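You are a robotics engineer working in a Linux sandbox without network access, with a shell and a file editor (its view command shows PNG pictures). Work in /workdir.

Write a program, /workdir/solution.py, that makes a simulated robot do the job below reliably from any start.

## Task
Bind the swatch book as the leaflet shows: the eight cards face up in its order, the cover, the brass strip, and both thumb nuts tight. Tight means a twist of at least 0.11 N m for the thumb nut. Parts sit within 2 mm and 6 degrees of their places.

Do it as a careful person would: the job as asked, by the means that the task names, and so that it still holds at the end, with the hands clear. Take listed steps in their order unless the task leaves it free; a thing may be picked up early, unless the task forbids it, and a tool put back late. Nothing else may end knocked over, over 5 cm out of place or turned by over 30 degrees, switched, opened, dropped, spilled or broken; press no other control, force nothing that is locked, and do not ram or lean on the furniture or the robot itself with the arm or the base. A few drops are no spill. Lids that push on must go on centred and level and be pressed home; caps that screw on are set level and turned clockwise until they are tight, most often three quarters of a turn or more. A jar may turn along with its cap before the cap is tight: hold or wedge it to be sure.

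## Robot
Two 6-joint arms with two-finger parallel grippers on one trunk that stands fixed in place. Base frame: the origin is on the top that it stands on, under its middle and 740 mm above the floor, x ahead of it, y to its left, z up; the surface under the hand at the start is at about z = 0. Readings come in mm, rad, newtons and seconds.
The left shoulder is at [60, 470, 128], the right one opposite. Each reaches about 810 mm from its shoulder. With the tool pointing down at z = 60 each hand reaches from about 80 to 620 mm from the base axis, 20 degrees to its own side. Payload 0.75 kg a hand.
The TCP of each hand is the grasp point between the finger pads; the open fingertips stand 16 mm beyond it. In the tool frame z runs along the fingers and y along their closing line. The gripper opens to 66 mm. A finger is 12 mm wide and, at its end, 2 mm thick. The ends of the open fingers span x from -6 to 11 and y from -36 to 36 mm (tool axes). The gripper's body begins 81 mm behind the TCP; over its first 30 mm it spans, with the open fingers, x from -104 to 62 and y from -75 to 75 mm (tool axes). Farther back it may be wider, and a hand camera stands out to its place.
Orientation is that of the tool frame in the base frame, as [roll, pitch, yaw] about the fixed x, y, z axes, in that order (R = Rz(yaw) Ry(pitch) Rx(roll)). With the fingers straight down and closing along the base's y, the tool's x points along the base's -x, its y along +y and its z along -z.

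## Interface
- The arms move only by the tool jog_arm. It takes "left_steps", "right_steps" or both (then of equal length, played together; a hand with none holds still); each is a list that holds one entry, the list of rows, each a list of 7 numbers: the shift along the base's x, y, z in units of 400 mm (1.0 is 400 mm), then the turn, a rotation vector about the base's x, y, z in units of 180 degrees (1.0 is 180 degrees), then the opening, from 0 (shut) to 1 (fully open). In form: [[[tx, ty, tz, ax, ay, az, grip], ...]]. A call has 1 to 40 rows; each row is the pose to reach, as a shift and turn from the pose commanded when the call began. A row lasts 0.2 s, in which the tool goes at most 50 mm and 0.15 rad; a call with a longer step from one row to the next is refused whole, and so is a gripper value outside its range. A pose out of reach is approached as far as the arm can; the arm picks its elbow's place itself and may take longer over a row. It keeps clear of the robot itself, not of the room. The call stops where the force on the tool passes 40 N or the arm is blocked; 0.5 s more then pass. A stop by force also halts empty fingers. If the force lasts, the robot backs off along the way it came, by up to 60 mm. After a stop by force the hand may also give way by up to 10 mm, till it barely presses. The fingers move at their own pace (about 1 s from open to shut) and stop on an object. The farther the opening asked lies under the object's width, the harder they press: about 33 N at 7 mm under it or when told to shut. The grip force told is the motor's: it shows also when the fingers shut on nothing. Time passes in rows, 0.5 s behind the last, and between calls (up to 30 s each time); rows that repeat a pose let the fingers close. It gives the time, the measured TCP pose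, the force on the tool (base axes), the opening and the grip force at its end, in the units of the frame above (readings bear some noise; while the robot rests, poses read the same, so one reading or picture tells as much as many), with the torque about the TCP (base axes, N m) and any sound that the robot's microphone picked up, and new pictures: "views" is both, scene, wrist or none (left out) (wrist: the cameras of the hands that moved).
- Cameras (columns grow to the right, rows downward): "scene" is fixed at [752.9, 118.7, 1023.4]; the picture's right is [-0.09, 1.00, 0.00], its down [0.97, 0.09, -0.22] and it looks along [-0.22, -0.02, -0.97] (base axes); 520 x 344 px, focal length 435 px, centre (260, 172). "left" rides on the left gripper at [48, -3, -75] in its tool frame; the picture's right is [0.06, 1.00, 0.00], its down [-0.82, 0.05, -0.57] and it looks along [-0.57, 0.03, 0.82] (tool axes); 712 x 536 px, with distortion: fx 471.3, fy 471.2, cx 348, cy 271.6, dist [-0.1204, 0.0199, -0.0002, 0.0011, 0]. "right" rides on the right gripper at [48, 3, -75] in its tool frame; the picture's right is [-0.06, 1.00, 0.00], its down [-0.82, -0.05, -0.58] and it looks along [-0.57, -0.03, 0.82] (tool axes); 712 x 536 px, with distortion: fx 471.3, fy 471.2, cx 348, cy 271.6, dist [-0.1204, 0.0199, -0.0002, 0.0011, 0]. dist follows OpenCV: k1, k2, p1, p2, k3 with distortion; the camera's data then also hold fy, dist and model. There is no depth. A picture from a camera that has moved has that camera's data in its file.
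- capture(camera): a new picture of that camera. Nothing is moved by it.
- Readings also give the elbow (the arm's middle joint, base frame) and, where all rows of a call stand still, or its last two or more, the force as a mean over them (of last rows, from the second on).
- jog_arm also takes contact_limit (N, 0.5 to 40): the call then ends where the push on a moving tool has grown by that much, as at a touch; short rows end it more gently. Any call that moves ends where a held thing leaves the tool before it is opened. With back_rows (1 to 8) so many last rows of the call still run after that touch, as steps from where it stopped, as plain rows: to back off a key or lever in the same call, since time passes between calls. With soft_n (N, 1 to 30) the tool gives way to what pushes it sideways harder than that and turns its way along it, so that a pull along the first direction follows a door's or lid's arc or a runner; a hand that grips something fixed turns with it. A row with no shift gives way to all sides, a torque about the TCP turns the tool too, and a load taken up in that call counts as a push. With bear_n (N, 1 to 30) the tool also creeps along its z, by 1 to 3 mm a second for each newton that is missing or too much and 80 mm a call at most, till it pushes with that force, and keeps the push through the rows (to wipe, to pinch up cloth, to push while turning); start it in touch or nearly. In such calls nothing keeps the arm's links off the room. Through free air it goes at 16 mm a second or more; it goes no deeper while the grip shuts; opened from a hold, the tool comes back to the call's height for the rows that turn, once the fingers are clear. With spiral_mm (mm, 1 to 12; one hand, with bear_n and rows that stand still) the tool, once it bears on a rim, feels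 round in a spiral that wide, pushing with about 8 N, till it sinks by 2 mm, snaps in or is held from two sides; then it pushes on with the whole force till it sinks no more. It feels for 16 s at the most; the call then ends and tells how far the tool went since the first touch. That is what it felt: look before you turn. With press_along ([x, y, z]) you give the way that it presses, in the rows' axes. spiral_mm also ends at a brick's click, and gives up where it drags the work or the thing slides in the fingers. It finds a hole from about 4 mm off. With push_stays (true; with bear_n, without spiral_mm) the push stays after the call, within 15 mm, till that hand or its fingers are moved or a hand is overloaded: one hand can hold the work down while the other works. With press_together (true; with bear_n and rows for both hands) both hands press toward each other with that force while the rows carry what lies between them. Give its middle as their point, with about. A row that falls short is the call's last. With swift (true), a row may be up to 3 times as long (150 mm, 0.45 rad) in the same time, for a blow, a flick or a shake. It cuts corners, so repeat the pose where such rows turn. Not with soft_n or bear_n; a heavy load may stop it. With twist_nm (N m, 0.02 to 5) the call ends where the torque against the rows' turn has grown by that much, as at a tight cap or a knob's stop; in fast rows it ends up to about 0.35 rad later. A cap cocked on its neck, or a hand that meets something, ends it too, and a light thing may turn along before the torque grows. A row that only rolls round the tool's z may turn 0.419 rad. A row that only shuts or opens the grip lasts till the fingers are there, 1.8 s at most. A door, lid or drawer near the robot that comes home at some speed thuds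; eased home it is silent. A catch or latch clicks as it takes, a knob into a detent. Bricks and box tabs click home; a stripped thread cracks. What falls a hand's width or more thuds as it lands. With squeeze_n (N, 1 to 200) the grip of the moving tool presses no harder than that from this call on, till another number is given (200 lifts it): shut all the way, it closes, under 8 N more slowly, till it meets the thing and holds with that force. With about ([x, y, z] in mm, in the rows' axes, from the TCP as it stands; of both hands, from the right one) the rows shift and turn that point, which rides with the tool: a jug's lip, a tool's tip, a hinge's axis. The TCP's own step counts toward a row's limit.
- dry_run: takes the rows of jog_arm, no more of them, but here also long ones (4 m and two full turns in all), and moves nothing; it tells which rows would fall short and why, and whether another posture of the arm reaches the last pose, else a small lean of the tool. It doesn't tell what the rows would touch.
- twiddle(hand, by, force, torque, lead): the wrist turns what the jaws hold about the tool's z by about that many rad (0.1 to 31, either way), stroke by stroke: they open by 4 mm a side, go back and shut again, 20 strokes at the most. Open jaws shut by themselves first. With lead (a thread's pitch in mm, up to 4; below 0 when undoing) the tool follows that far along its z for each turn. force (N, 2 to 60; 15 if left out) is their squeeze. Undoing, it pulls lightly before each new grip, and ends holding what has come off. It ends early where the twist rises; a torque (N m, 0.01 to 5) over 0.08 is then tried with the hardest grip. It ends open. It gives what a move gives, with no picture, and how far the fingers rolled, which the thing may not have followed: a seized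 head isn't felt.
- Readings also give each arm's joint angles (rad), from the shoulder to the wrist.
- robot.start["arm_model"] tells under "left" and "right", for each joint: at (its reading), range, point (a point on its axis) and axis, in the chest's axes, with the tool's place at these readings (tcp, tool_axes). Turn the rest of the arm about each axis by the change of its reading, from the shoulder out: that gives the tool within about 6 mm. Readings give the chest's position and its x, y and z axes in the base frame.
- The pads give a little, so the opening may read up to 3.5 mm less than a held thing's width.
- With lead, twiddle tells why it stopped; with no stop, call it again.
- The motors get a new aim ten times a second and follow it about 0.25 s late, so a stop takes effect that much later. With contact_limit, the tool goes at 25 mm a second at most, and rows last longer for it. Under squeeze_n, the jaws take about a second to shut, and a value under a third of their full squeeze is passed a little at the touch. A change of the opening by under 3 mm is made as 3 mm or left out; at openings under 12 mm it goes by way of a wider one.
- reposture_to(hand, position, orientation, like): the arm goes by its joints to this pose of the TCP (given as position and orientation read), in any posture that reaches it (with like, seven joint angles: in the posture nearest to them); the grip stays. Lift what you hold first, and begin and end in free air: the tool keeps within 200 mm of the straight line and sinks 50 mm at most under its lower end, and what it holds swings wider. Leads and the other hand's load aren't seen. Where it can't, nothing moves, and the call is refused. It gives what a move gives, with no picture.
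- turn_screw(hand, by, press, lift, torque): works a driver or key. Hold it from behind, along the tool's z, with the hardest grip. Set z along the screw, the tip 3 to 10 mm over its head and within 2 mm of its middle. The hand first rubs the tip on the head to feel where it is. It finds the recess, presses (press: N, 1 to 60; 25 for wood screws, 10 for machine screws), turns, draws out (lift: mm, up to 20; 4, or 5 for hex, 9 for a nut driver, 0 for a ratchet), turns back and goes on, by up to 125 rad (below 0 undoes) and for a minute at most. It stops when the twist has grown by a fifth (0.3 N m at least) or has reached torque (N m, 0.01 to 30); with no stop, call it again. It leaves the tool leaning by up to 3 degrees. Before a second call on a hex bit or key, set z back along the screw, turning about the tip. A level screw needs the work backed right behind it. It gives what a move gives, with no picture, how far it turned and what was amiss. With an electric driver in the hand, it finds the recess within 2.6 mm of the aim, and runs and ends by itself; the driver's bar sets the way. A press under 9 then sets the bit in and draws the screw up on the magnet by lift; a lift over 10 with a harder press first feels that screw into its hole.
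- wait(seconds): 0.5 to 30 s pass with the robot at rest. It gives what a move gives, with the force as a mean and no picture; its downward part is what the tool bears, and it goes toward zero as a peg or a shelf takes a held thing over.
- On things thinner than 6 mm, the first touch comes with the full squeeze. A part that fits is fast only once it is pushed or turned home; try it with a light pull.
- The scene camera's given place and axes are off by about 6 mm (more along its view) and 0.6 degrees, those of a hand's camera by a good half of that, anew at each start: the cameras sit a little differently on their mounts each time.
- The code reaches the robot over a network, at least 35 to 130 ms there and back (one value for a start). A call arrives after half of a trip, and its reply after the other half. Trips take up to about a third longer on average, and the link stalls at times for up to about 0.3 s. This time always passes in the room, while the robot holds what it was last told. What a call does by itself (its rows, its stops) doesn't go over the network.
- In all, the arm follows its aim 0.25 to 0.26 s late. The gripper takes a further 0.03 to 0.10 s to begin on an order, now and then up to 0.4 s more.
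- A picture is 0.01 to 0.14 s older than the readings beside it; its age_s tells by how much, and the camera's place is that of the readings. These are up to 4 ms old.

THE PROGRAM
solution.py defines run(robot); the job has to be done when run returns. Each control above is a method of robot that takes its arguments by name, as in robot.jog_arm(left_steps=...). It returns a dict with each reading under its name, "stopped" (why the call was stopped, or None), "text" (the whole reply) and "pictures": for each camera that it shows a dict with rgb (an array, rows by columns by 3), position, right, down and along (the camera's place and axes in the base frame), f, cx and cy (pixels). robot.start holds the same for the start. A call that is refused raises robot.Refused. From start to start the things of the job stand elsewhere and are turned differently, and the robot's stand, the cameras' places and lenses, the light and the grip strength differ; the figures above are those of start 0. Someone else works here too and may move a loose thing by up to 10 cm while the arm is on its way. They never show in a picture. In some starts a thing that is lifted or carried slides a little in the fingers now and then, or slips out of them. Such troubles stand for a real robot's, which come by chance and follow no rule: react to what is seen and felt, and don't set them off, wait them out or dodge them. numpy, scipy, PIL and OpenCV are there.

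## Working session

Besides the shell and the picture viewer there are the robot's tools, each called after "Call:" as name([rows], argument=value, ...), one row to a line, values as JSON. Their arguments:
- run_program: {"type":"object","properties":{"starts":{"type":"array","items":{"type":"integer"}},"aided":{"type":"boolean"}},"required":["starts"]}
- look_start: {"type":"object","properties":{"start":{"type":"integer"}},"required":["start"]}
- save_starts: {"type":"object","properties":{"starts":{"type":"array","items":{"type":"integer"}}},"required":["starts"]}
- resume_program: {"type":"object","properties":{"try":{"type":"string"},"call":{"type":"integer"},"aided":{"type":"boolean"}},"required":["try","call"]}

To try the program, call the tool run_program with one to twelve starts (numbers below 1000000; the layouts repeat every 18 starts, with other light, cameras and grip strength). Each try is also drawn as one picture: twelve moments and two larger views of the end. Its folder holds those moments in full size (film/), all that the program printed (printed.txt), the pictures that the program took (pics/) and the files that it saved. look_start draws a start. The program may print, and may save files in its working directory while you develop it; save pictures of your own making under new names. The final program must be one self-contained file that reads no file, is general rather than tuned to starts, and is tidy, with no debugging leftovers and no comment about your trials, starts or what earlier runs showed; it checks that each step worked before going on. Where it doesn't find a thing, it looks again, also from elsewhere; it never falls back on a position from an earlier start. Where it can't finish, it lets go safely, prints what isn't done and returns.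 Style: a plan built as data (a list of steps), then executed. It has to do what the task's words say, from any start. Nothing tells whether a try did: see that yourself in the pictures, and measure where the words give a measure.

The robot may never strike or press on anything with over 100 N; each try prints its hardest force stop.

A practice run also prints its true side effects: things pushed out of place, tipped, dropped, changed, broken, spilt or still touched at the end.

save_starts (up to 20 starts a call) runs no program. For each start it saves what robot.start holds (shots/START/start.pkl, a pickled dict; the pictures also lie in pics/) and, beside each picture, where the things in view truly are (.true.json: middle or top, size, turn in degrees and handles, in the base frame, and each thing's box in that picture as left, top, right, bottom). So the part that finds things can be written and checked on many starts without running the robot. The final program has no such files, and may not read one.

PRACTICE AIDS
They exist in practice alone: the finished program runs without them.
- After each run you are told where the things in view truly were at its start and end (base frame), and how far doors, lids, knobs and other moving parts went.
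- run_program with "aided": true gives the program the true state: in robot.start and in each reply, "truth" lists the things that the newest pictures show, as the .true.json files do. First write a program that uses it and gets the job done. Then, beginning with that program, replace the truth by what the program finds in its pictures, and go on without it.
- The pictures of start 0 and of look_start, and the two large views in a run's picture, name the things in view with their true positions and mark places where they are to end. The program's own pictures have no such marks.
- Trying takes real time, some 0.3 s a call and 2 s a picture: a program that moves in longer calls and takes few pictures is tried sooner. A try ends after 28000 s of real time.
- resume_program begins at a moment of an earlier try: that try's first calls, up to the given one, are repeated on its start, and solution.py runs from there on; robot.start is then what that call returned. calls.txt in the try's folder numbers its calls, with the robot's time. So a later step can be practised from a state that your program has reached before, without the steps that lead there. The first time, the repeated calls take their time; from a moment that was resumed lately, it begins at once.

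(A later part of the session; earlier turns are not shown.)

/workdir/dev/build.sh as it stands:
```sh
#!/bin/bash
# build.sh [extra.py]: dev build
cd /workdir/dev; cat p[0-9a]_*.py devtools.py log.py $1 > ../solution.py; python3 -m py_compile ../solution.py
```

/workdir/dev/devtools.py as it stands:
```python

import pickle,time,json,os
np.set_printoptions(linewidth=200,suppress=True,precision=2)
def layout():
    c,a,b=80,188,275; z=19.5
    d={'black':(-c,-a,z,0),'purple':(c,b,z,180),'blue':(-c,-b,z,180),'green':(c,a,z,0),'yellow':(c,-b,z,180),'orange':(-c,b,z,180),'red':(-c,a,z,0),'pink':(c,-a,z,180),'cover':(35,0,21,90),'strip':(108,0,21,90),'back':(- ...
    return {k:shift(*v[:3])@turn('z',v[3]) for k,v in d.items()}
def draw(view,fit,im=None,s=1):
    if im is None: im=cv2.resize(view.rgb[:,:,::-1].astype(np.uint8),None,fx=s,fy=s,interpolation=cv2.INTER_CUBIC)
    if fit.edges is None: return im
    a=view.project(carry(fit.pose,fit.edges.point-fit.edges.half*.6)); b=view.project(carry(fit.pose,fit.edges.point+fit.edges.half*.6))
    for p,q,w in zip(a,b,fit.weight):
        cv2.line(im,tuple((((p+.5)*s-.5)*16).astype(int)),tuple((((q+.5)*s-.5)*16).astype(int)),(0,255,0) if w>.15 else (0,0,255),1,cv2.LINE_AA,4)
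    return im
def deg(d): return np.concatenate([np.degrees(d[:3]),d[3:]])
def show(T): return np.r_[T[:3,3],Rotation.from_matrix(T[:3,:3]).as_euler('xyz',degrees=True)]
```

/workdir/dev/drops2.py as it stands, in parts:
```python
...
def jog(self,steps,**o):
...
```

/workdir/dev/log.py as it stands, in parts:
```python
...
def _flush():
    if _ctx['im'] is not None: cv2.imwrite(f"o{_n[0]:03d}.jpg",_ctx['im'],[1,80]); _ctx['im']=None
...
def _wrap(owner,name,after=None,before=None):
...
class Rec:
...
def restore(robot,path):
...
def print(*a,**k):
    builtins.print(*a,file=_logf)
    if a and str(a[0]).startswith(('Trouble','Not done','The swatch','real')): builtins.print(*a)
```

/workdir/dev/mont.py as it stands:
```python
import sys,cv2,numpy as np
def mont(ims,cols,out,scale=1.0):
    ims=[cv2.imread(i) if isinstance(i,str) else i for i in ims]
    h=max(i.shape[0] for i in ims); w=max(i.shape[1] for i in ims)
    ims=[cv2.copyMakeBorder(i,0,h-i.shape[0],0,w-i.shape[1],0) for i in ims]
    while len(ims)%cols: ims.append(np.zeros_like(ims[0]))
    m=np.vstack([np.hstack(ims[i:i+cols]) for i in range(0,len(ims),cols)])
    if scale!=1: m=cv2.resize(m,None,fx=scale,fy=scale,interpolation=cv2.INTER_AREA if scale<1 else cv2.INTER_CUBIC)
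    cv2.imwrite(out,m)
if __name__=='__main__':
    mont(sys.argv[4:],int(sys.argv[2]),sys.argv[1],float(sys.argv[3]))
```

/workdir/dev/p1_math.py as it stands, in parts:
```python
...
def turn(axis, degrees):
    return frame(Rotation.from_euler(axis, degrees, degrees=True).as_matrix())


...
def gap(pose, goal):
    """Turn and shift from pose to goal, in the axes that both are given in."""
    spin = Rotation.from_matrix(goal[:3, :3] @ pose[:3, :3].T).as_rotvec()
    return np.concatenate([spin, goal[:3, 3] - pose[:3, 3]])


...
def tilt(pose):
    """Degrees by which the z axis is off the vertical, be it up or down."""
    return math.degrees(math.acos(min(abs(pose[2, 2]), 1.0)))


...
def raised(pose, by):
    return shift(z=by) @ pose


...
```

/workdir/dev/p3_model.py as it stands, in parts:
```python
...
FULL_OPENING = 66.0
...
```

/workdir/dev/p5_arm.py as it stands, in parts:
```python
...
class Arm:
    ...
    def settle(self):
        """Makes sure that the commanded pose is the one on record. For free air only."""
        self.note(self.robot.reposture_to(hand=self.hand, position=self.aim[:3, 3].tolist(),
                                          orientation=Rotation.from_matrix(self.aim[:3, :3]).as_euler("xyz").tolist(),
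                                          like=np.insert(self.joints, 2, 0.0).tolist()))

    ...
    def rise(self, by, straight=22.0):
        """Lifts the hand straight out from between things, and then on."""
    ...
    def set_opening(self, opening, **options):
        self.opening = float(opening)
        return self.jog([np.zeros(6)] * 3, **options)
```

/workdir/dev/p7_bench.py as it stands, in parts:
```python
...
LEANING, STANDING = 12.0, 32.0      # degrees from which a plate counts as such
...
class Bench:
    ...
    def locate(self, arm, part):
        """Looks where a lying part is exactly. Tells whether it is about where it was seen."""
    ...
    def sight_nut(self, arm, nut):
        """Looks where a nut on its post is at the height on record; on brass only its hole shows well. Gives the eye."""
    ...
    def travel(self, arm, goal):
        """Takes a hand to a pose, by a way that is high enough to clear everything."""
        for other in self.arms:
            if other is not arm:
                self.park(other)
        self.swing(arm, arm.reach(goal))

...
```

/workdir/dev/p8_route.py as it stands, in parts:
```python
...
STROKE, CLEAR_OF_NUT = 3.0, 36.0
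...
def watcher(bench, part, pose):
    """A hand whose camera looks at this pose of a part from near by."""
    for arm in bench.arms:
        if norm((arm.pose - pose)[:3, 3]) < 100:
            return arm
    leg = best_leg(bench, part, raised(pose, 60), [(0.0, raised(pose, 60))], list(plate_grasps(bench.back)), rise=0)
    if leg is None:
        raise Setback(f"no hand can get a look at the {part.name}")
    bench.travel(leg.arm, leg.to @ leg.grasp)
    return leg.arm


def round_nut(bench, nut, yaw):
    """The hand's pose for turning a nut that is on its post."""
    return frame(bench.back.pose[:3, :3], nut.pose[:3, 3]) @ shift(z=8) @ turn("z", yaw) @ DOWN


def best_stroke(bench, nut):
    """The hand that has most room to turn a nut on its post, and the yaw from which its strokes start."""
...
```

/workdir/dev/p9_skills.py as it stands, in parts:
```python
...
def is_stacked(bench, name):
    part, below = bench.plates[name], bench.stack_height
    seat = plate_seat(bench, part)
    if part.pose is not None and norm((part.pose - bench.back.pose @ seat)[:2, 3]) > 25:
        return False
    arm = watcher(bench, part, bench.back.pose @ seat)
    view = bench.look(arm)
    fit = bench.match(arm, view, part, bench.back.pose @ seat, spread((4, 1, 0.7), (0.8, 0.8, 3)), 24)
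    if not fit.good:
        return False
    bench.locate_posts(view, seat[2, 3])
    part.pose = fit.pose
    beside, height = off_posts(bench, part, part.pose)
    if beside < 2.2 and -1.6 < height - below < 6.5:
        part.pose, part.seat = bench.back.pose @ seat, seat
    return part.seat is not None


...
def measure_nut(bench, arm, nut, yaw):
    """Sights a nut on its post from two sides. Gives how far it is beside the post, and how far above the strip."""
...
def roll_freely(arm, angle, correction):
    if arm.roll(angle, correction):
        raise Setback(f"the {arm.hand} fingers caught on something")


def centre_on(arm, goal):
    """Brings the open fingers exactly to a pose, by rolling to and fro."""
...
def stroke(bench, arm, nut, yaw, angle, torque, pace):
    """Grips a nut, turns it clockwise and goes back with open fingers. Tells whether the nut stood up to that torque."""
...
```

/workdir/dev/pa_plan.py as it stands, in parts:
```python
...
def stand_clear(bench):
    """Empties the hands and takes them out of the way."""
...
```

```bash
cd /workdir/dev; python3 - <<'E'
def sub(f,a,b):
    s=open(f).read(); assert s.count(a)==1,(f,a,s.count(a)); open(f,'w').write(s.replace(a,b))
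sub('p8_route.py','''    bench.travel(leg.arm, leg.to @ leg.grasp)
    return leg.arm
''','''    leg.arm.set_opening(FULL_OPENING)
    bench.travel(leg.arm, leg.to @ leg.grasp)
    return leg.arm
''')
sub('p9_skills.py','''    if beside < 2.2 and -1.6 < height - below < 6.5:
        part.pose, part.seat''','''    leans = fit.share < 0.85 and bench.locate(arm, part) and tilt(part.pose) > 1.5 * LEANING
    if beside < 2.2 and -1.6 < height - below < 6.5 and not leans:
        part.pose, part.seat''')
E
cat > probe.py <<'E'

# dev only: after the job, try each nut again with 0.11 N m
def probe(b):
    def yaws():
        b.robot.capture(camera='scene')
        return [(x['name'],x.get('yaw'),np.round(x['centre'],1).tolist()) for x in b.robot.truth if 'nut' in x['name']]
    for index in (0,1):
        nut=b.nuts[index]
        stand_clear(b); print('PROBE before',yaws())
        arm,yaw=best_stroke(b,nut); measure_nut(b,arm,nut,yaw); arm.settle(); arm.set_opening(CLEAR_OF_NUT)
        centre_on(arm,raised(round_nut(b,nut,yaw),11))
        r=stroke(b,arm,nut,yaw,0.5,0.11,0.05); arm.rise(22)
        stand_clear(b); print('PROBE after',index,r,yaws())
def run(robot):
    b=restore(Rec(robot),'/workdir/runs/033_start22/cp1066.pkl'); probe(b); _flush()
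E
./build.sh probe.py; tail -60 /workdir/runs/033_start22/log.txt | grep -v "^  o" | tail -30; ls /workdir/runs/033_start22/cp*
```

```text
[1018 1724s] stroke 3.0 0.14 False h 2.97
[1019 1724s] centre [-0.01 -0.11  0.56  0.33  0.1 ]
[1020 1726s] grip 18.9 21.1
[1023 1733s] stroke 3.0 0.14 False h 2.59
[1024 1733s] centre [-0.23 -0.02  0.36 -1.12  0.36]
[1025 1735s] grip 18.5 20.7
[1028 1743s] stroke 3.0 0.14 False h 2.21
[1029 1743s] centre [ 0.05 -0.03 -0.23 -0.08  0.12]
[1030 1745s] grip 18.9 21.2
[1033 1752s] stroke 3.0 0.14 False h 1.83
[1034 1752s] centre [-0.04 -0.05  0.48  0.14 -0.22]
[1035 1754s] grip 18.9 20.4
[1038 1762s] stroke 3.0 0.14 False h 1.45
[1039 1762s] centre [-0.13 -0.09  0.46 -0.34 -0.17]
[1040 1763s] grip 18.9 21.0
[1043 1776s] stroke 3.0 0.08 False h 1.07
[1044 1776s] centre [-0.06  0.03  0.23 -0.35 -0.16]
[1045 1778s] grip 18.9 21.5
  STOP jog_arm stopped in row 21 (left hand): the torque grew by the amount asked; the commanded pose is now the measured one
[1047 1787s] roll 3.00 True 18.9 [-92.38  40.86  66.32]
[1049 1790s] stroke 3.0 0.08 True h 0.83
[1054 1797s] centre [-0.04 -0.04  0.67  0.24 -0.41]
[1055 1798s] grip 18.9 21.4
  STOP jog_arm stopped in row 11 (left hand): the torque grew by the amount asked; the commanded pose is now the measured one
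[1057 1805s] roll 0.50 True 18.9 [-90.72  39.58  66.26]
[1059 1808s] stroke 0.5 0.14 True h 0.78
[1066 1824s] measure beside 1.29 h 0.59 [-92.12  39.33  57.79]
CHECKPOINT 1066 1824s take the hands clear t2556
The swatch book is bound.
real 2564.376957178116 cpu 72.317252995
/workdir/runs/033_start22/cp0.pkl
/workdir/runs/033_start22/cp1066.pkl
/workdir/runs/033_start22/cp156.pkl
/workdir/runs/033_start22/cp214.pkl
/workdir/runs/033_start22/cp23.pkl
/workdir/runs/033_start22/cp270.pkl
/workdir/runs/033_start22/cp343.pkl
/workdir/runs/033_start22/cp41.pkl
/workdir/runs/033_start22/cp437.pkl
/workdir/runs/033_start22/cp481.pkl
/workdir/runs/033_start22/cp519.pkl
/workdir/runs/033_start22/cp603.pkl
/workdir/runs/033_start22/cp677.pkl
/workdir/runs/033_start22/cp718.pkl
/workdir/runs/033_start22/cp797.pkl
/workdir/runs/033_start22/cp840.pkl
/workdir/runs/033_start22/cp958.pkl
```

```bash
cd /workdir/dev; cat > probe.py <<'E'

# dev only: after the job, try each nut again with 0.11 N m
def probe(b):
    def yaws():
        b.robot.capture(camera='scene')
        return [(x['name'],x.get('yaw'),np.round(x['centre'],1).tolist()) for x in b.robot.truth if 'nut' in x['name']]
    for index in (0,1):
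        nut=b.nuts[index]
        stand_clear(b); print('PROBE before',yaws())
        arm,yaw=best_stroke(b,nut); measure_nut(b,arm,nut,yaw); arm.settle(); arm.set_opening(CLEAR_OF_NUT)
        centre_on(arm,raised(round_nut(b,nut,yaw),11))
        r=stroke(b,arm,nut,yaw,0.5,0.11,0.05); arm.rise(22)
        stand_clear(b); print('PROBE after',index,r,yaws())
_B=[]
_wrap(None,'get_ready',lambda r,b: _B.append(b))
_run2=run
def run(robot):
    _run2(robot)
    if all(n.tight for n in _B[0].nuts): probe(_B[0])
    _flush()
E
./build.sh probe.py
```

```text
(no output)
```

Call:
run_program(starts=[28,29,31,33], aided=true)

```text
start 28: the program crashed; ended at 1672 s after 999 calls; force stops 0; side effects: none; picture: runs/039_start28/film.png
truly, at the start (base frame, mm): black swatch card middle [380.0, -88.0, 18.0], turned 0.0 degrees; purple swatch card middle [540.0, 375.0, 18.0], turned 180.0 degrees; blue swatch card middle [380.0, -175.0, 18.0], turned 180.0 degrees; green swatch card middle [540.0, 288.0, 18.0], turned 0.0 degrees; yellow swatch card middle [540.0, -175.0, 18.0], turned 180.0 degrees; orange swatch card middle [380.0, 375.0, 18.0], turned 180.0 degrees; red swatch card middle [380.0, 288.0, 18.0], turned 0.0 degrees; pink swatch card middle [540.0, -88.0, 18.0], turned 180.0 degrees; swatch book cover middle [495.0, 100.0, 19.0], turned 90.0 degrees; brass strip middle [568.0, 100.0, 19.0], turned 90.0 degrees; thumb nut middle [577.0, -1.0, 16.0], turned 166.0 degrees; thumb nut middle [440.0, 209.0, 16.0], turned -100.0 degrees; swatch book leaflet middle [189.0, 94.0, 133.0], turned 90.0 degrees; swatch book back middle [385.0, 100.0, 32.0], turned 90.0 degrees; swatch work board middle [460.0, 100.0, 9.0], turned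 90.0 degrees
truly, at the end (base frame, mm): purple swatch card middle [386.0, 98.0, 21.0], turned 90.0 degrees; blue swatch card middle [386.0, 99.0, 23.0], turned 90.0 degrees; green swatch card middle [385.0, 99.0, 26.0], turned 90.0 degrees; yellow swatch card middle [386.0, 99.0, 28.0], turned 90.0 degrees; orange swatch card middle [386.0, 100.0, 31.0], turned 90.0 degrees; red swatch card middle [386.0, 99.0, 33.0], turned 90.0 degrees; pink swatch card middle [386.0, 98.0, 36.0], turned 90.0 degrees; swatch book cover middle [386.0, 99.0, 39.0], turned 90.0 degrees; brass strip middle [369.0, 99.0, 43.0], turned 90.0 degrees; thumb nut middle [368.0, 139.0, 51.0], turned 93.0 degrees; thumb nut middle [368.0, 59.0, 51.0], turned -142.0 degrees; swatch book back middle [386.0, 99.0, 32.0], turned 90.0 degrees; swatch work board middle [460.0, 100.0, 9.0], turned 90.0 degrees; swatch book leaflet middle [189.0, 94.0, 133.0], turned 90.0 degrees
The swatch book is bound.
real 2505.795043706894 cpu 56.59539424
Traceback (most recent call last):
  File "solution.py", line 2119, in run
    if all(n.tight for n in _B[0].nuts): probe(_B[0])
                            ~~^^^
IndexError: list index out of range

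start 29: the program crashed; ended at 1613 s after 882 calls; force stops 0; side effects: none; picture: runs/039_start29/film.png
truly, at the start (base frame, mm): black swatch card middle [380.0, -88.0, 18.0], turned 0.0 degrees; purple swatch card middle [540.0, 375.0, 18.0], turned 180.0 degrees; blue swatch card middle [380.0, -175.0, 18.0], turned 180.0 degrees; green swatch card middle [540.0, 288.0, 18.0], turned 0.0 degrees; yellow swatch card middle [540.0, -175.0, 18.0], turned 180.0 degrees; orange swatch card middle [380.0, 375.0, 18.0], turned 180.0 degrees; red swatch card middle [380.0, 288.0, 18.0], turned 0.0 degrees; pink swatch card middle [540.0, -88.0, 18.0], turned 180.0 degrees; swatch book cover middle [495.0, 100.0, 19.0], turned 90.0 degrees; brass strip middle [568.0, 100.0, 19.0], turned 90.0 degrees; thumb nut middle [318.0, 8.0, 16.0], turned -60.0 degrees; thumb nut middle [325.0, 66.0, 16.0], turned -93.0 degrees; swatch book leaflet middle [179.0, 112.0, 133.0], turned 90.0 degrees; swatch book back middle [385.0, 100.0, 32.0], turned 90.0 degrees; swatch work board middle [460.0, 100.0, 9.0], turned 90.0 degrees
truly, at the end (base frame, mm): black swatch card middle [386.0, 99.0, 18.0], turned 89.0 degrees; purple swatch card middle [386.0, 98.0, 21.0], turned 90.0 degrees; blue swatch card middle [386.0, 99.0, 23.0], turned 89.0 degrees; green swatch card middle [385.0, 99.0, 26.0], turned 90.0 degrees; yellow swatch card middle [386.0, 99.0, 28.0], turned 90.0 degrees; orange swatch card middle [386.0, 100.0, 31.0], turned 90.0 degrees; red swatch card middle [385.0, 99.0, 33.0], turned 90.0 degrees; pink swatch card middle [387.0, 99.0, 36.0], turned 90.0 degrees; swatch book cover middle [387.0, 99.0, 39.0], turned 90.0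 degrees; brass strip middle [369.0, 99.0, 43.0], turned 90.0 degrees; thumb nut middle [368.0, 59.0, 51.0], turned -23.0 degrees; thumb nut middle [368.0, 139.0, 51.0], turned -121.0 degrees; swatch book back middle [386.0, 99.0, 32.0], turned 90.0 degrees; swatch work board middle [460.0, 100.0, 9.0], turned 90.0 degrees; swatch book leaflet middle [179.0, 112.0, 133.0], turned 90.0 degrees
The swatch book is bound.
real 2261.7202434539795 cpu 59.100874935
Traceback (most recent call last):
  File "solution.py", line 2119, in run
    if all(n.tight for n in _B[0].nuts): probe(_B[0])
                            ~~^^^
IndexError: list index out of range

start 31: the program crashed; ended at 1621 s after 947 calls; force stops 0; side effects: none; picture: runs/039_start31/film.png
truly, at the start (base frame, mm): black swatch card middle [380.0, -88.0, 18.0], turned 0.0 degrees; purple swatch card middle [540.0, 375.0, 18.0], turned -180.0 degrees; blue swatch card middle [380.0, -175.0, 18.0], turned -180.0 degrees; green swatch card middle [540.0, 288.0, 18.0], turned 0.0 degrees; yellow swatch card middle [540.0, -175.0, 18.0], turned -180.0 degrees; orange swatch card middle [380.0, 375.0, 18.0], turned -180.0 degrees; red swatch card middle [380.0, 288.0, 18.0], turned 0.0 degrees; pink swatch card middle [540.0, -88.0, 18.0], turned -180.0 degrees; swatch book cover middle [495.0, 100.0, 19.0], turned 90.0 degrees; brass strip middle [568.0, 100.0, 19.0], turned 90.0 degrees; thumb nut middle [338.0, 212.0, 16.0], turned -120.0 degrees; thumb nut middle [378.0, 227.0, 16.0], turned 13.0 degrees; swatch book leaflet middle [175.0, 98.0, 133.0], turned 88.0 degrees; swatch book back middle [385.0, 100.0, 32.0], turned 90.0 degrees; swatch work board middle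 [460.0, 100.0, 9.0], turned 90.0 degrees
truly, at the end (base frame, mm): black swatch card middle [385.0, 100.0, 18.0], turned 90.0 degrees; purple swatch card middle [385.0, 100.0, 21.0], turned 90.0 degrees; blue swatch card middle [385.0, 99.0, 23.0], turned 90.0 degrees; green swatch card middle [385.0, 100.0, 26.0], turned 90.0 degrees; yellow swatch card middle [385.0, 99.0, 28.0], turned 90.0 degrees; orange swatch card middle [385.0, 100.0, 31.0], turned 90.0 degrees; red swatch card middle [385.0, 99.0, 33.0], turned 90.0 degrees; pink swatch card middle [385.0, 100.0, 36.0], turned 90.0 degrees; swatch book cover middle [385.0, 99.0, 39.0], turned 90.0 degrees; brass strip middle [368.0, 100.0, 43.0], turned 90.0 degrees; thumb nut middle [368.0, 140.0, 51.0], turned -137.0 degrees; thumb nut middle [367.0, 60.0, 51.0], turned -12.0 degrees; swatch book back middle [385.0, 99.0, 32.0], turned 89.0 degrees; swatch work board middle [460.0, 100.0, 9.0], turned 90.0 degrees; swatch book leaflet middle [175.0, 98.0, 133.0], turned 88.0 degrees
The swatch book is bound.
real 2317.8178050518036 cpu 59.216769842
Traceback (most recent call last):
  File "solution.py", line 2119, in run
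    if all(n.tight for n in _B[0].nuts): probe(_B[0])
                            ~~^^^
IndexError: list index out of range

start 33: the program crashed; ended at 1760 s after 969 calls; force stops 0; side effects: none; picture: runs/039_start33/film.png
truly, at the start (base frame, mm): black swatch card middle [380.0, -88.0, 18.0], turned 0.0 degrees; purple swatch card middle [540.0, 375.0, 18.0], turned 180.0 degrees; blue swatch card middle [380.0, -175.0, 18.0], turned 180.0 degrees; green swatch card middle [540.0, 288.0, 18.0], turned 0.0 degrees; yellow swatch card middle [540.0, -175.0, 18.0], turned 180.0 degrees; orange swatch card middle [380.0, 375.0, 18.0], turned 180.0 degrees; red swatch card middle [380.0, 288.0, 18.0], turned 0.0 degrees; pink swatch card middle [540.0, -88.0, 18.0], turned 180.0 degrees; swatch book cover middle [495.0, 100.0, 19.0], turned 90.0 degrees; brass strip middle [568.0, 100.0, 19.0], turned 90.0 degrees; thumb nut middle [614.0, 173.0, 16.0], turned -75.0 degrees; thumb nut middle [566.0, 229.0, 16.0], turned -4.0 degrees; swatch book leaflet middle [184.0, 95.0, 133.0], turned 92.0 degrees; swatch book back middle [385.0, 100.0, 32.0], turned 90.0 degrees; swatch work board middle [460.0, 100.0, 9.0], turned 90.0 degrees
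truly, at the end (base frame, mm): black swatch card middle [387.0, 99.0, 18.0], turned 91.0 degrees; purple swatch card middle [387.0, 99.0, 21.0], turned 90.0 degrees; blue swatch card middle [386.0, 98.0, 23.0], turned 90.0 degrees; green swatch card middle [387.0, 99.0, 26.0], turned 90.0 degrees; yellow swatch card middle [386.0, 98.0, 28.0], turned 90.0 degrees; orange swatch card middle [386.0, 98.0, 31.0], turned 90.0 degrees; red swatch card middle [386.0, 98.0, 33.0], turned 90.0 degrees; pink swatch card middle [386.0, 98.0, 36.0], turned 90.0 degrees; swatch book cover middle [387.0, 98.0, 39.0], turned 90.0 degrees; brass strip middle [369.0, 98.0, 43.0], turned 89.0 degrees; thumb nut middle [368.0, 138.0, 51.0], turned 148.0 degrees; thumb nut middle [369.0, 58.0, 51.0], turned -52.0 degrees; swatch book back middle [387.0, 98.0, 32.0], turned 90.0 degrees; swatch work board middle [461.0, 99.0, 9.0], turned 90.0 degrees; swatch book leaflet middle [184.0, 95.0, 133.0], turned 92.0 degrees
The swatch book is bound.
real 2524.314738035202 cpu 83.643536014
Traceback (most recent call last):
  File "solution.py", line 2119, in run
    if all(n.tight for n in _B[0].nuts): probe(_B[0])
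                            ~~^^^
IndexError: list index out of range
```

```bash
cd /workdir/runs; for d in 039_*; do echo $d; grep -E "Trouble|PICK FAILED|LOCATE|NO LEG|poked" $d/log.txt | head -12; grep CHECKPOINT $d/log.txt | tail -1; grep -E "stroke (0.5|3.0 0.[0-9]+ True)" $d/log.txt; done
```

```text
039_start28
CHECKPOINT 992 1656s take the hands clear t2499
[852 1398s] stroke 3.0 0.08 True h 0.65
[861 1412s] stroke 0.5 0.14 False h 0.59
[867 1418s] stroke 3.0 0.08 True h 0.58
[877 1432s] stroke 0.5 0.125 True h 0.57
[973 1623s] stroke 3.0 0.08 True h 0.57
[985 1640s] stroke 0.5 0.14 True h 0.55
039_start29
CHECKPOINT 875 1595s take the hands clear t2253
[754 1349s] stroke 3.0 0.08 True h 0.68
[764 1363s] stroke 0.5 0.14 True h 0.67
[860 1567s] stroke 3.0 0.08 True h 0.82
[868 1579s] stroke 0.5 0.14 True h 0.80
039_start31
  LOCATE black True [-75.76  -4.45  24.11   7.56   0.08  90.17] top 8 [([-81.0, -4.0, 18.0], 90.0, 0)]
CHECKPOINT 940 1604s take the hands clear t2310
[821 1376s] stroke 3.0 0.08 True h 0.95
[831 1392s] stroke 0.5 0.14 True h 0.91
[925 1576s] stroke 3.0 0.08 True h 0.61
[933 1588s] stroke 0.5 0.14 True h 0.57
039_start33
  LOCATE black True [-75.6   -1.98  23.89   8.34   0.4   90.61] top 8 [([-72.0, -5.0, 18.0], 91.0, 0)]
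[664 1149s] PICK FAILED second thumb nut
  LOCATE second thumb nut False [ 1.06 60.25 22.4   0.    0.    0.  ] top 0 [([6.0, 55.0, 16.0], 166.0, 0), ([-88.0, -46.0, 56.0], -40.0, 0)]
CHECKPOINT 962 1743s take the hands clear t2517
[839 1495s] stroke 3.0 0.08 True h 0.62
[849 1510s] stroke 0.5 0.14 True h 0.60
[945 1710s] stroke 3.0 0.08 True h 0.63
[955 1726s] stroke 0.5 0.14 True h 0.60
```

View /workdir/runs/039_start33/film.png

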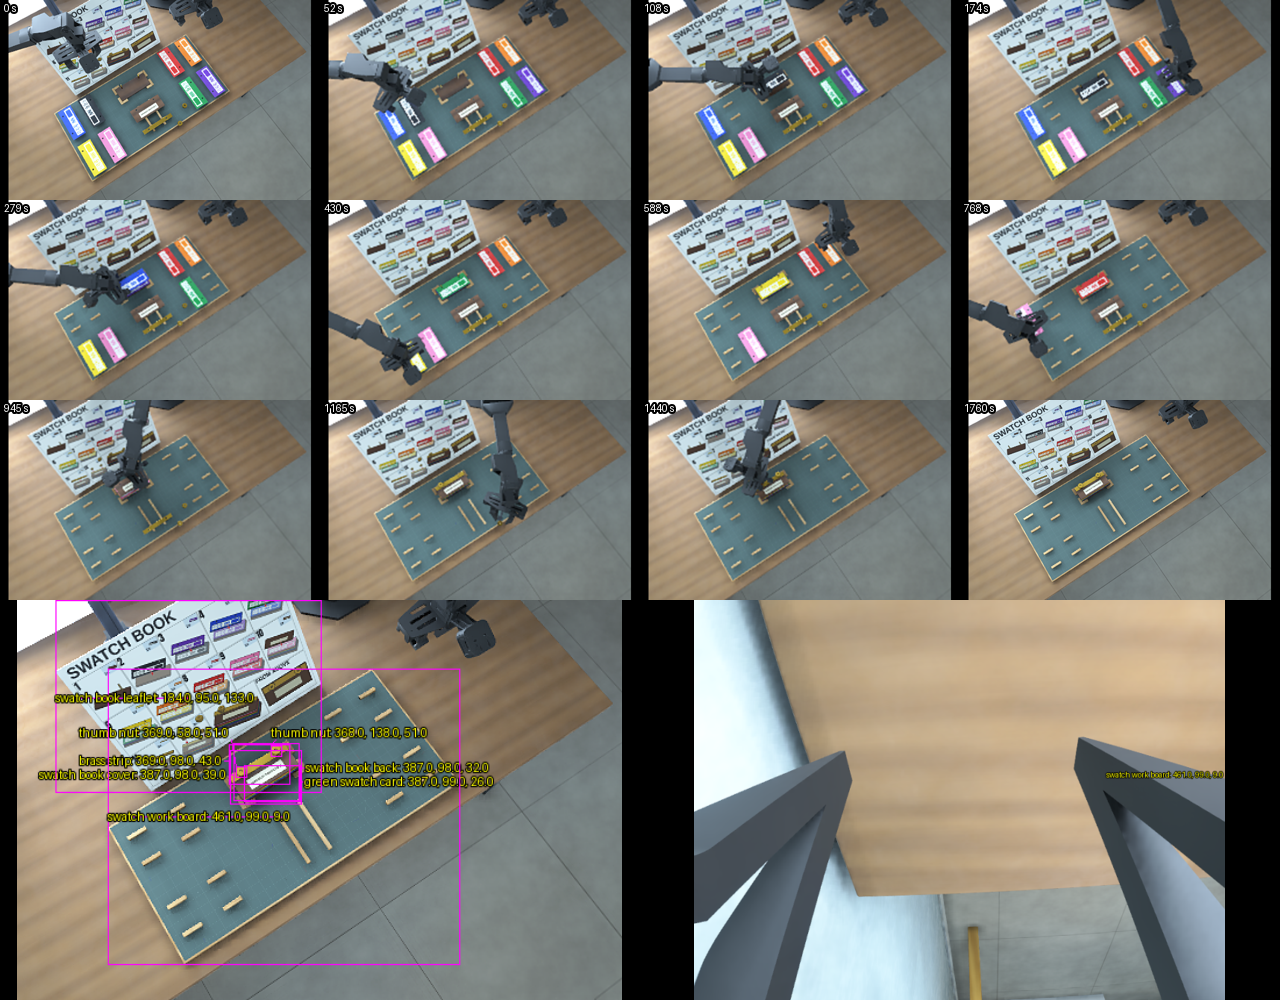

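```bash
cd /workdir/runs/039_start33; n=$(grep -n "PICK FAILED" log.txt | cut -d: -f1); sed -n "$((n-28)),$((n+22))p" log.txt | cut -c1-170
cd /workdir/dev; python3 - <<'E'
s=open('probe.py').read()
s=s[:s.index('_B=[]')]+'''def run(robot):
    b=restore(Rec(robot),'/workdir/runs/039_start28/cp992.pkl'); probe(b); _flush()
'''
open('probe.py','w').write(s)
E
./build.sh probe.py; sed -n '990,996p' /workdir/runs/039_start28/calls.txt | cut -c1-120
```

```text
[620 1065s] sink left [ 0.42  0.74  0.56  0.9   0.73 -0.31]
[621 1067s] grip 18.9 17.1
  o98 register r24 62 0.93 d [ 0.07 -0.23 -0.03 -0.13  0.08  0.07]
  o98 match first  r40 36 0.95 d [ 0.39  0.33 -0.   -0.11  0.08 -0.02]
  o99 register r24 107 0.82 d [-0.06  0.01 -0.    0.07  0.3   0.21]
  o99 match first  r40 36 0.95 d [ 0.23  0.36 -0.    0.01 -0.02 -0.05]
[632 1085s] come_down left [ 0.1   0.11 -0.01  0.1  -0.28 -0.39]
  o100 register r24 87 0.85 d [-0.01 -0.   -0.01 -0.01 -0.08 -0.52]
  o100 match first  r40 36 0.95 d [ 0.15  0.1  -0.    0.01 -0.02 -0.05]
     off_posts 0.36 h 41.9 [ -39.66   17.99   54.94    0.13   -0.03 -119.99]
[634 1086s] sink left [-0.    0.16 -0.01 -0.61 -0.83  0.35]
[636 1088s] sink left [ 0.15  0.12 -0.01 -0.62 -0.62 -0.56]
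  o101 register r24 76 0.80 d [ 0.01  0.02  0.04  0.16  0.17 -0.14]
  o101 match first  r40 36 0.95 d [-0.05  0.06 -0.    0.03 -0.04 -0.01]
     off_posts 0.77 h 34.9 [ -39.52   17.38   47.92   -0.13   -0.13 -119.99]
  o102 register r24 112 0.92 d [ 0.11 -0.13  0.03  0.41 -0.18 -0.22]
  o102 sight_nut r36 16 1.00 d [-0.   -0.    0.   -0.14 -0.34 -0.  ]
  o103 register r24 174 0.76 d [ 0.02 -0.07 -0.02  0.   -0.06 -0.18]
  o103 sight_nut r36 14 0.88 d [ 0.    0.   -0.    0.06 -0.09  0.  ]
[644 1104s] measure beside 0.39 h 5.52 [-92.23 -39.52  62.72]
CHECKPOINT 644 1104s set thumb nut 2 on its post t1134
== second thumb nut R left c6.5 lean20 off2 from [157.5  73.5  22.4   0.    0.    0. ] via [   0.    60.    22.4    0.     0.  -150. ]
  o104 register r24 83 0.94 d [-0.19  0.07 -0.02 -0.14 -0.    0.06]
  o104 match second r50 27 0.56 d [-0.02  0.07 -0.   -3.41 -0.33  0.03]
[655 1132s] come_down left [ 0.43  0.51 -0.24  0.32 -0.57 -1.47]
  o105 register r24 61 0.98 d [ 0.01 -0.01 -0.    0.03 -0.11  0.1 ]
  o105 match second r50 34 0.71 d [ 0.03 -0.07 -0.   -0.1  -0.07 -0.03]
[662 1145s] sink left [-0.32  1.51 -0.1  -0.39  1.33 -5.91]
[664 1149s] PICK FAILED second thumb nut
  o106 register r24 95 0.98 d [ 0.02 -0.02 -0.04  0.09  0.01  0.21]
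  o106 match second r50 40 0.83 d [ 0.   -0.01  0.    0.01  0.05 -0.01]
== second thumb nut R left c7.4 lean20 off1 from [154.17  73.12  22.51  -0.48   0.76  -0.01] via [   0.    60.    22.4    0.     0.  -120. ]
  o107 register r24 114 0.88 d [ 0.05 -0.11  0.07  0.11  0.09  0.38]
  o107 match second r50 33 0.69 d [ 0.01  0.03  0.   -0.09 -0.04  0.03]
[677 1185s] come_down left [ 0.05  0.76 -0.17  0.09  0.37 -1.34]
  o108 register r24 70 0.97 d [-0.08  0.02 -0.01 -0.04  0.2   0.11]
  o108 match second r50 34 0.71 d [ 0.01 -0.02 -0.   -0.14 -0.11 -0.04]
[685 1204s] come_down left [ 0.3   0.17 -0.06 -0.67  0.49  0.36]
  o109 register r24 72 0.96 d [-0.05  0.03 -0.1  -0.03 -0.08 -0.13]
  o109 match second r50 25 0.52 d [ 0.   -0.03  0.    0.27  0.15  0.01]
[689 1212s] sink left [-0.71 -2.34  0.07  0.78 -0.16  2.59]
[690 1214s] grip 19.1 18.7
  o110 register r24 57 0.92 d [-0.07  0.06 -0.   -0.17 -0.23  0.18]
  o110 match second r40 31 0.86 d [-0.17 -0.27  0.   -0.26  0.69 -0.05]
  o111 register r24 112 0.94 d [-0.14  0.02 -0.05 -0.07  0.11  0.19]
  o111 match second r40 28 0.78 d [-0.18 -0.22  0.   -0.    0.   -0.06]
[701 1233s] come_down left [ 0.33 -0.07 -0.02  0.7  -0.85  1.85]
[704 1237s] sink left [ 0.56  0.25 -0.01 -0.92 -0.35 -2.08]
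  o112 register r24 129 0.95 d [-0.04  0.   -0.04 -0.25 -0.24  0.12]
  o112 match second r50 26 0.54 d [0.   0.01 0.   0.89 0.99 0.01]
  LOCATE second thumb nut False [ 1.06 60.25 22.4   0.    0.    0.  ] top 0 [([6.0, 55.0, 16.0], 166.0, 0), ([-88.0, -46.0, 56.0], -40.0, 0)]
990 1652.7 s jog_arm
991 1655.5 s jog_arm
992 1655.5 s capture
993 1657.1 s jog_arm
994 1659.7 s jog_arm
995 1661.6 s jog_arm
996 1665.4 s jog_arm
```

```bash
cd /workdir/runs/039_start33; n=$(grep -n "PICK FAILED" log.txt | cut -d: -f1); sed -n "$((n+23)),$((n+40))p" log.txt | cut -c1-170; cd /workdir/dev; python3 mont.py /tmp/m.png 2 0.8 ../runs/039_start33/o{104,109,112,113}.jpg
```

```text
== second thumb nut S left c0.0 lean-0 off-2 from [ 1.06 60.25 22.4   0.    0.    0.  ] 
  o113 register r24 156 0.80 d [-0.07 -0.   -0.05 -0.13  0.04  0.34]
  o113 match second r50 52 0.98 d [-0.05 -0.1   0.    0.7   1.09  0.  ]
[717 1260s] come_down left [-0.28 -0.12  0.01 -0.72  0.25  0.98]
  o114 register r24 117 0.85 d [ 0.01  0.06 -0.   -0.05  0.01  0.18]
  o114 match second r50 56 0.89 d [-0.02  0.1  -0.02  0.    0.02 -0.01]
[722 1266s] sink left [-0.26  0.11 -0.04 -0.46 -0.7   0.84]
[723 1267s] grip 19.1 18.6
  o115 register r24 89 0.89 d [ 0.02 -0.   -0.06 -0.09 -0.19  0.15]
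  o115 match second r40 36 0.90 d [-0.3  -0.09 -0.   -0.    0.05  0.03]
  o116 register r24 135 0.83 d [-0.   -0.08  0.   -0.03  0.01 -0.67]
  o116 match second r40 37 0.93 d [ 0.15 -0.07 -0.    0.02  0.   -0.  ]
[732 1282s] come_down left [ 0.1   0.17  0.26  0.29 -0.11 -0.38]
  o117 register r24 103 0.80 d [-0.04  0.   -0.04 -0.01  0.1   0.39]
  o117 match second r40 33 0.85 d [ 0.21  0.05 -0.   -0.   -0.01 -0.02]
     off_posts 0.35 h 42.6 [ 40.03  18.38  55.58   0.1   -0.13 -90.28]
[735 1285s] sink left [-0.22  0.    0.28  0.48 -0.22  0.93]
[737 1287s] sink left [-0.03  0.21  0.29 -0.52  0.59 -0.29]
```

View /tmp/m.png

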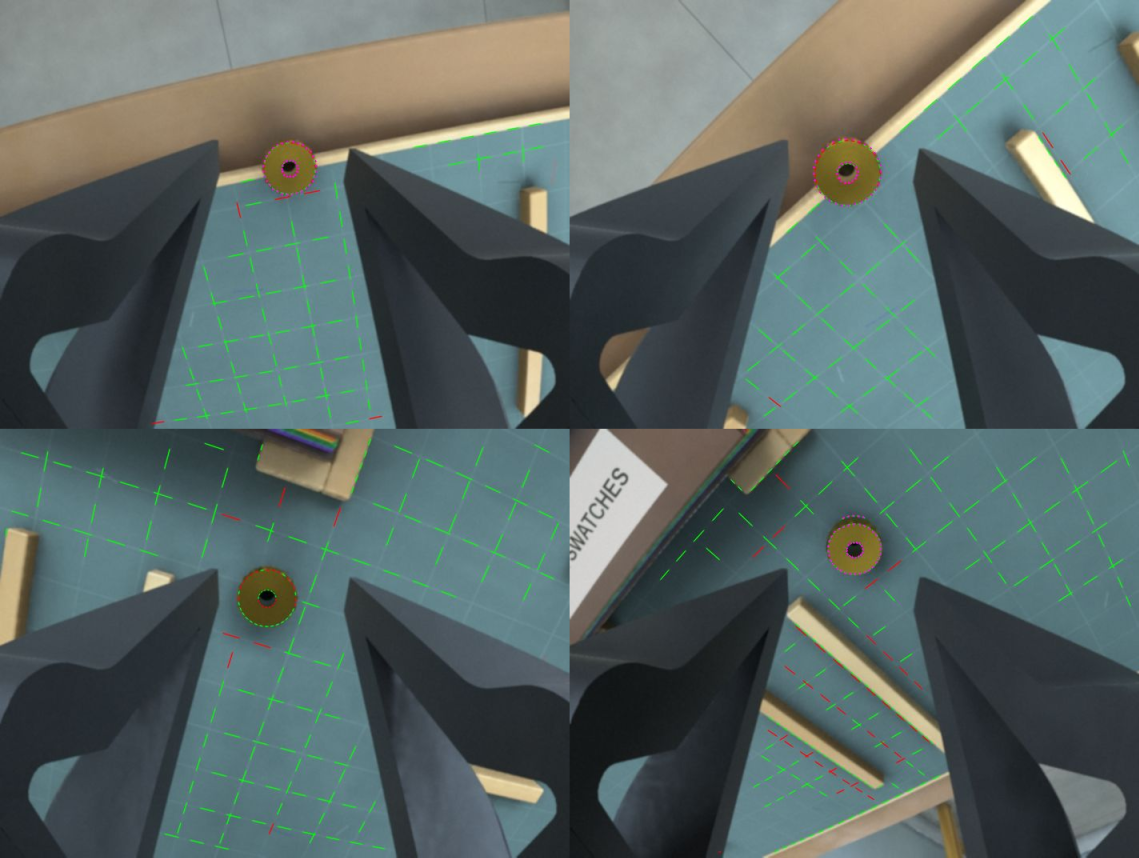

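Call:
resume_program(try="039_start28", call=992, aided=true)

```text
start 28: the program ran to its end; ended at 1798 s after 77 calls; force stops 0; side effects: none; picture: runs/040_start28/film.png
truly, at the start (base frame, mm): black swatch card middle [380.0, -88.0, 18.0], turned 0.0 degrees; purple swatch card middle [540.0, 375.0, 18.0], turned 180.0 degrees; blue swatch card middle [380.0, -175.0, 18.0], turned 180.0 degrees; green swatch card middle [540.0, 288.0, 18.0], turned 0.0 degrees; yellow swatch card middle [540.0, -175.0, 18.0], turned 180.0 degrees; orange swatch card middle [380.0, 375.0, 18.0], turned 180.0 degrees; red swatch card middle [380.0, 288.0, 18.0], turned 0.0 degrees; pink swatch card middle [540.0, -88.0, 18.0], turned 180.0 degrees; swatch book cover middle [495.0, 100.0, 19.0], turned 90.0 degrees; brass strip middle [568.0, 100.0, 19.0], turned 90.0 degrees; thumb nut middle [577.0, -1.0, 16.0], turned 166.0 degrees; thumb nut middle [440.0, 209.0, 16.0], turned -100.0 degrees; swatch book leaflet middle [189.0, 94.0, 133.0], turned 90.0 degrees; swatch book back middle [385.0, 100.0, 32.0], turned 90.0 degrees; swatch work board middle [460.0, 100.0, 9.0], turned 90.0 degrees
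truly, at the end (base frame, mm): purple swatch card middle [385.0, 99.0, 21.0], turned 89.0 degrees; blue swatch card middle [385.0, 100.0, 23.0], turned 89.0 degrees; green swatch card middle [385.0, 100.0, 26.0], turned 89.0 degrees; yellow swatch card middle [386.0, 100.0, 28.0], turned 90.0 degrees; orange swatch card middle [386.0, 101.0, 31.0], turned 90.0 degrees; red swatch card middle [386.0, 100.0, 33.0], turned 90.0 degrees; pink swatch card middle [386.0, 99.0, 36.0], turned 89.0 degrees; swatch book cover middle [386.0, 100.0, 39.0], turned 89.0 degrees; brass strip middle [368.0, 100.0, 43.0], turned 90.0 degrees; thumb nut middle [368.0, 140.0, 51.0], turned 89.0 degrees; thumb nut middle [367.0, 60.0, 51.0], turned -143.0 degrees; swatch book back middle [385.0, 100.0, 32.0], turned 89.0 degrees; swatch work board middle [460.0, 100.0, 9.0], turned 90.0 degrees; swatch book leaflet middle [189.0, 94.0, 133.0], turned 90.0 degrees
```

```bash
cd /workdir/runs/040_start28; grep -E "PROBE|stroke|roll|STOP" log.txt | cut -c1-220; grep -E "PROBE|stroke|roll 0|roll 3" ../039_start28/log.txt | tail -8
```

```text
PROBE before [('thumb nut', 93.0, [368.0, 139.0, 51.0]), ('thumb nut', -142.0, [368.0, 59.0, 51.0])]
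  STOP jog_arm stopped in row 6 (left hand): the torque grew by the amount asked; the commanded pose is now the measured one
[1024 1714s] roll 0.50 True 18.6 [-92.07 -39.95  66.53]
[1026 1717s] stroke 0.5 0.11 True h 0.96
PROBE after 0 True [('thumb nut', 93.0, [368.0, 139.0, 51.0]), ('thumb nut', -143.0, [367.0, 59.0, 51.0])]
PROBE before [('thumb nut', 93.0, [368.0, 139.0, 51.0]), ('thumb nut', -143.0, [367.0, 59.0, 51.0])]
  STOP jog_arm stopped in row 10 (left hand): the torque grew by the amount asked; the commanded pose is now the measured one
[1058 1777s] roll 0.50 True 18.6 [-93.79  40.15  67.32]
[1060 1780s] stroke 0.5 0.11 True h 0.90
PROBE after 1 True [('thumb nut', 89.0, [368.0, 140.0, 51.0]), ('thumb nut', -143.0, [367.0, 60.0, 51.0])]
[952 1573s] stroke 3.0 0.14 False h 2.00
[957 1582s] stroke 3.0 0.14 False h 1.62
[962 1592s] stroke 3.0 0.14 False h 1.24
[967 1608s] stroke 3.0 0.08 False h 0.86
[971 1619s] roll 3.00 True 18.6 [-92.09  39.18  66.19]
[973 1623s] stroke 3.0 0.08 True h 0.57
[983 1637s] roll 0.50 True 18.6 [-93.25  38.82  64.96]
[985 1640s] stroke 0.5 0.14 True h 0.55
```

```bash
cd /workdir/dev; cat > probe2.py <<'E'

def run(robot):
    b=restore(Rec(robot),'/workdir/runs/039_start28/cp992.pkl'); R=b.robot
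    nut=b.nuts[1]
    arm,yaw=best_stroke(b,nut); measure_nut(b,arm,nut,yaw); arm.settle(); arm.set_opening(CLEAR_OF_NUT)
    centre_on(arm,raised(round_nut(b,nut,yaw),11)); b.sight_nut(arm,nut); centre_on(arm,round_nut(b,nut,yaw))
    roll_freely(arm,1.5,np.zeros(6)); centre_on(arm,round_nut(b,nut,yaw-86))
    def rep(tag,r,cap=True):
        t=''
        if cap:
            R.capture(camera='scene' if 0 else arm.hand)
            t=[(x['name'][:5],x.get('yaw')) for x in R.truth if ('nut' in x['name'] and x['centre'][1]>100) or 'strip' in x['name']]
        print('P',tag,'j6 %.1f'%math.degrees(arm.joints[5]),'tz %.3f'%r[arm.hand+'_wrist_torque'][2],np.array(r[arm.hand+'_wrist_torque'][:2]),'F',np.array(r[arm.hand+'_force']),'w %.1f g %.1f'%(arm.width,r[arm.hand+'_grip_force']),t)
    def step(d,n=1):
        g=gap(arm.aim,arm.aim@turn('z',d)); return arm.jog([g*(i+1)/n for i in range(n)]+[g,g,g])
    for i in range(4): rep('free+',step(5),False)
    for i in range(4): rep('free-',step(-5),False)
    rep('grip',arm.set_opening(0,squeeze_n=200))
    for i in range(16): rep('undo',step(-6,2))
    for i in range(34): rep('do',step(4,2))
    rep('open',arm.set_opening(CLEAR_OF_NUT)); arm.rise(22); _flush()
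E
./build.sh probe2.py
```

```text
(no output)
```

Call:
resume_program(try="039_start28", call=992, aided=true)

```text
start 28: the program ran to its end; ended at 1788 s after 135 calls; force stops 0; side effects: none; picture: runs/041_start28/film.png
truly, at the start (base frame, mm): black swatch card middle [380.0, -88.0, 18.0], turned 0.0 degrees; purple swatch card middle [540.0, 375.0, 18.0], turned 180.0 degrees; blue swatch card middle [380.0, -175.0, 18.0], turned 180.0 degrees; green swatch card middle [540.0, 288.0, 18.0], turned 0.0 degrees; yellow swatch card middle [540.0, -175.0, 18.0], turned 180.0 degrees; orange swatch card middle [380.0, 375.0, 18.0], turned 180.0 degrees; red swatch card middle [380.0, 288.0, 18.0], turned 0.0 degrees; pink swatch card middle [540.0, -88.0, 18.0], turned 180.0 degrees; swatch book cover middle [495.0, 100.0, 19.0], turned 90.0 degrees; brass strip middle [568.0, 100.0, 19.0], turned 90.0 degrees; thumb nut middle [577.0, -1.0, 16.0], turned 166.0 degrees; thumb nut middle [440.0, 209.0, 16.0], turned -100.0 degrees; swatch book leaflet middle [189.0, 94.0, 133.0], turned 90.0 degrees; swatch book back middle [385.0, 100.0, 32.0], turned 90.0 degrees; swatch work board middle [460.0, 100.0, 9.0], turned 90.0 degrees
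truly, at the end (base frame, mm): black swatch card middle [387.0, 98.0, 18.0], turned 90.0 degrees; blue swatch card middle [387.0, 98.0, 23.0], turned 90.0 degrees; green swatch card middle [386.0, 99.0, 26.0], turned 90.0 degrees; orange swatch card middle [387.0, 99.0, 31.0], turned 90.0 degrees; red swatch card middle [387.0, 98.0, 33.0], turned 90.0 degrees; pink swatch card middle [387.0, 97.0, 36.0], turned 90.0 degrees; swatch book cover middle [387.0, 98.0, 39.0], turned 90.0 degrees; brass strip middle [369.0, 98.0, 43.0], turned 90.0 degrees; thumb nut middle [369.0, 138.0, 51.0], turned 87.0 degrees; thumb nut middle [369.0, 58.0, 51.0], turned -142.0 degrees; swatch book back middle [387.0, 98.0, 32.0], turned 90.0 degrees; swatch work board middle [461.0, 99.0, 9.0], turned 90.0 degrees; swatch book leaflet middle [189.0, 94.0, 133.0], turned 90.0 degrees
```

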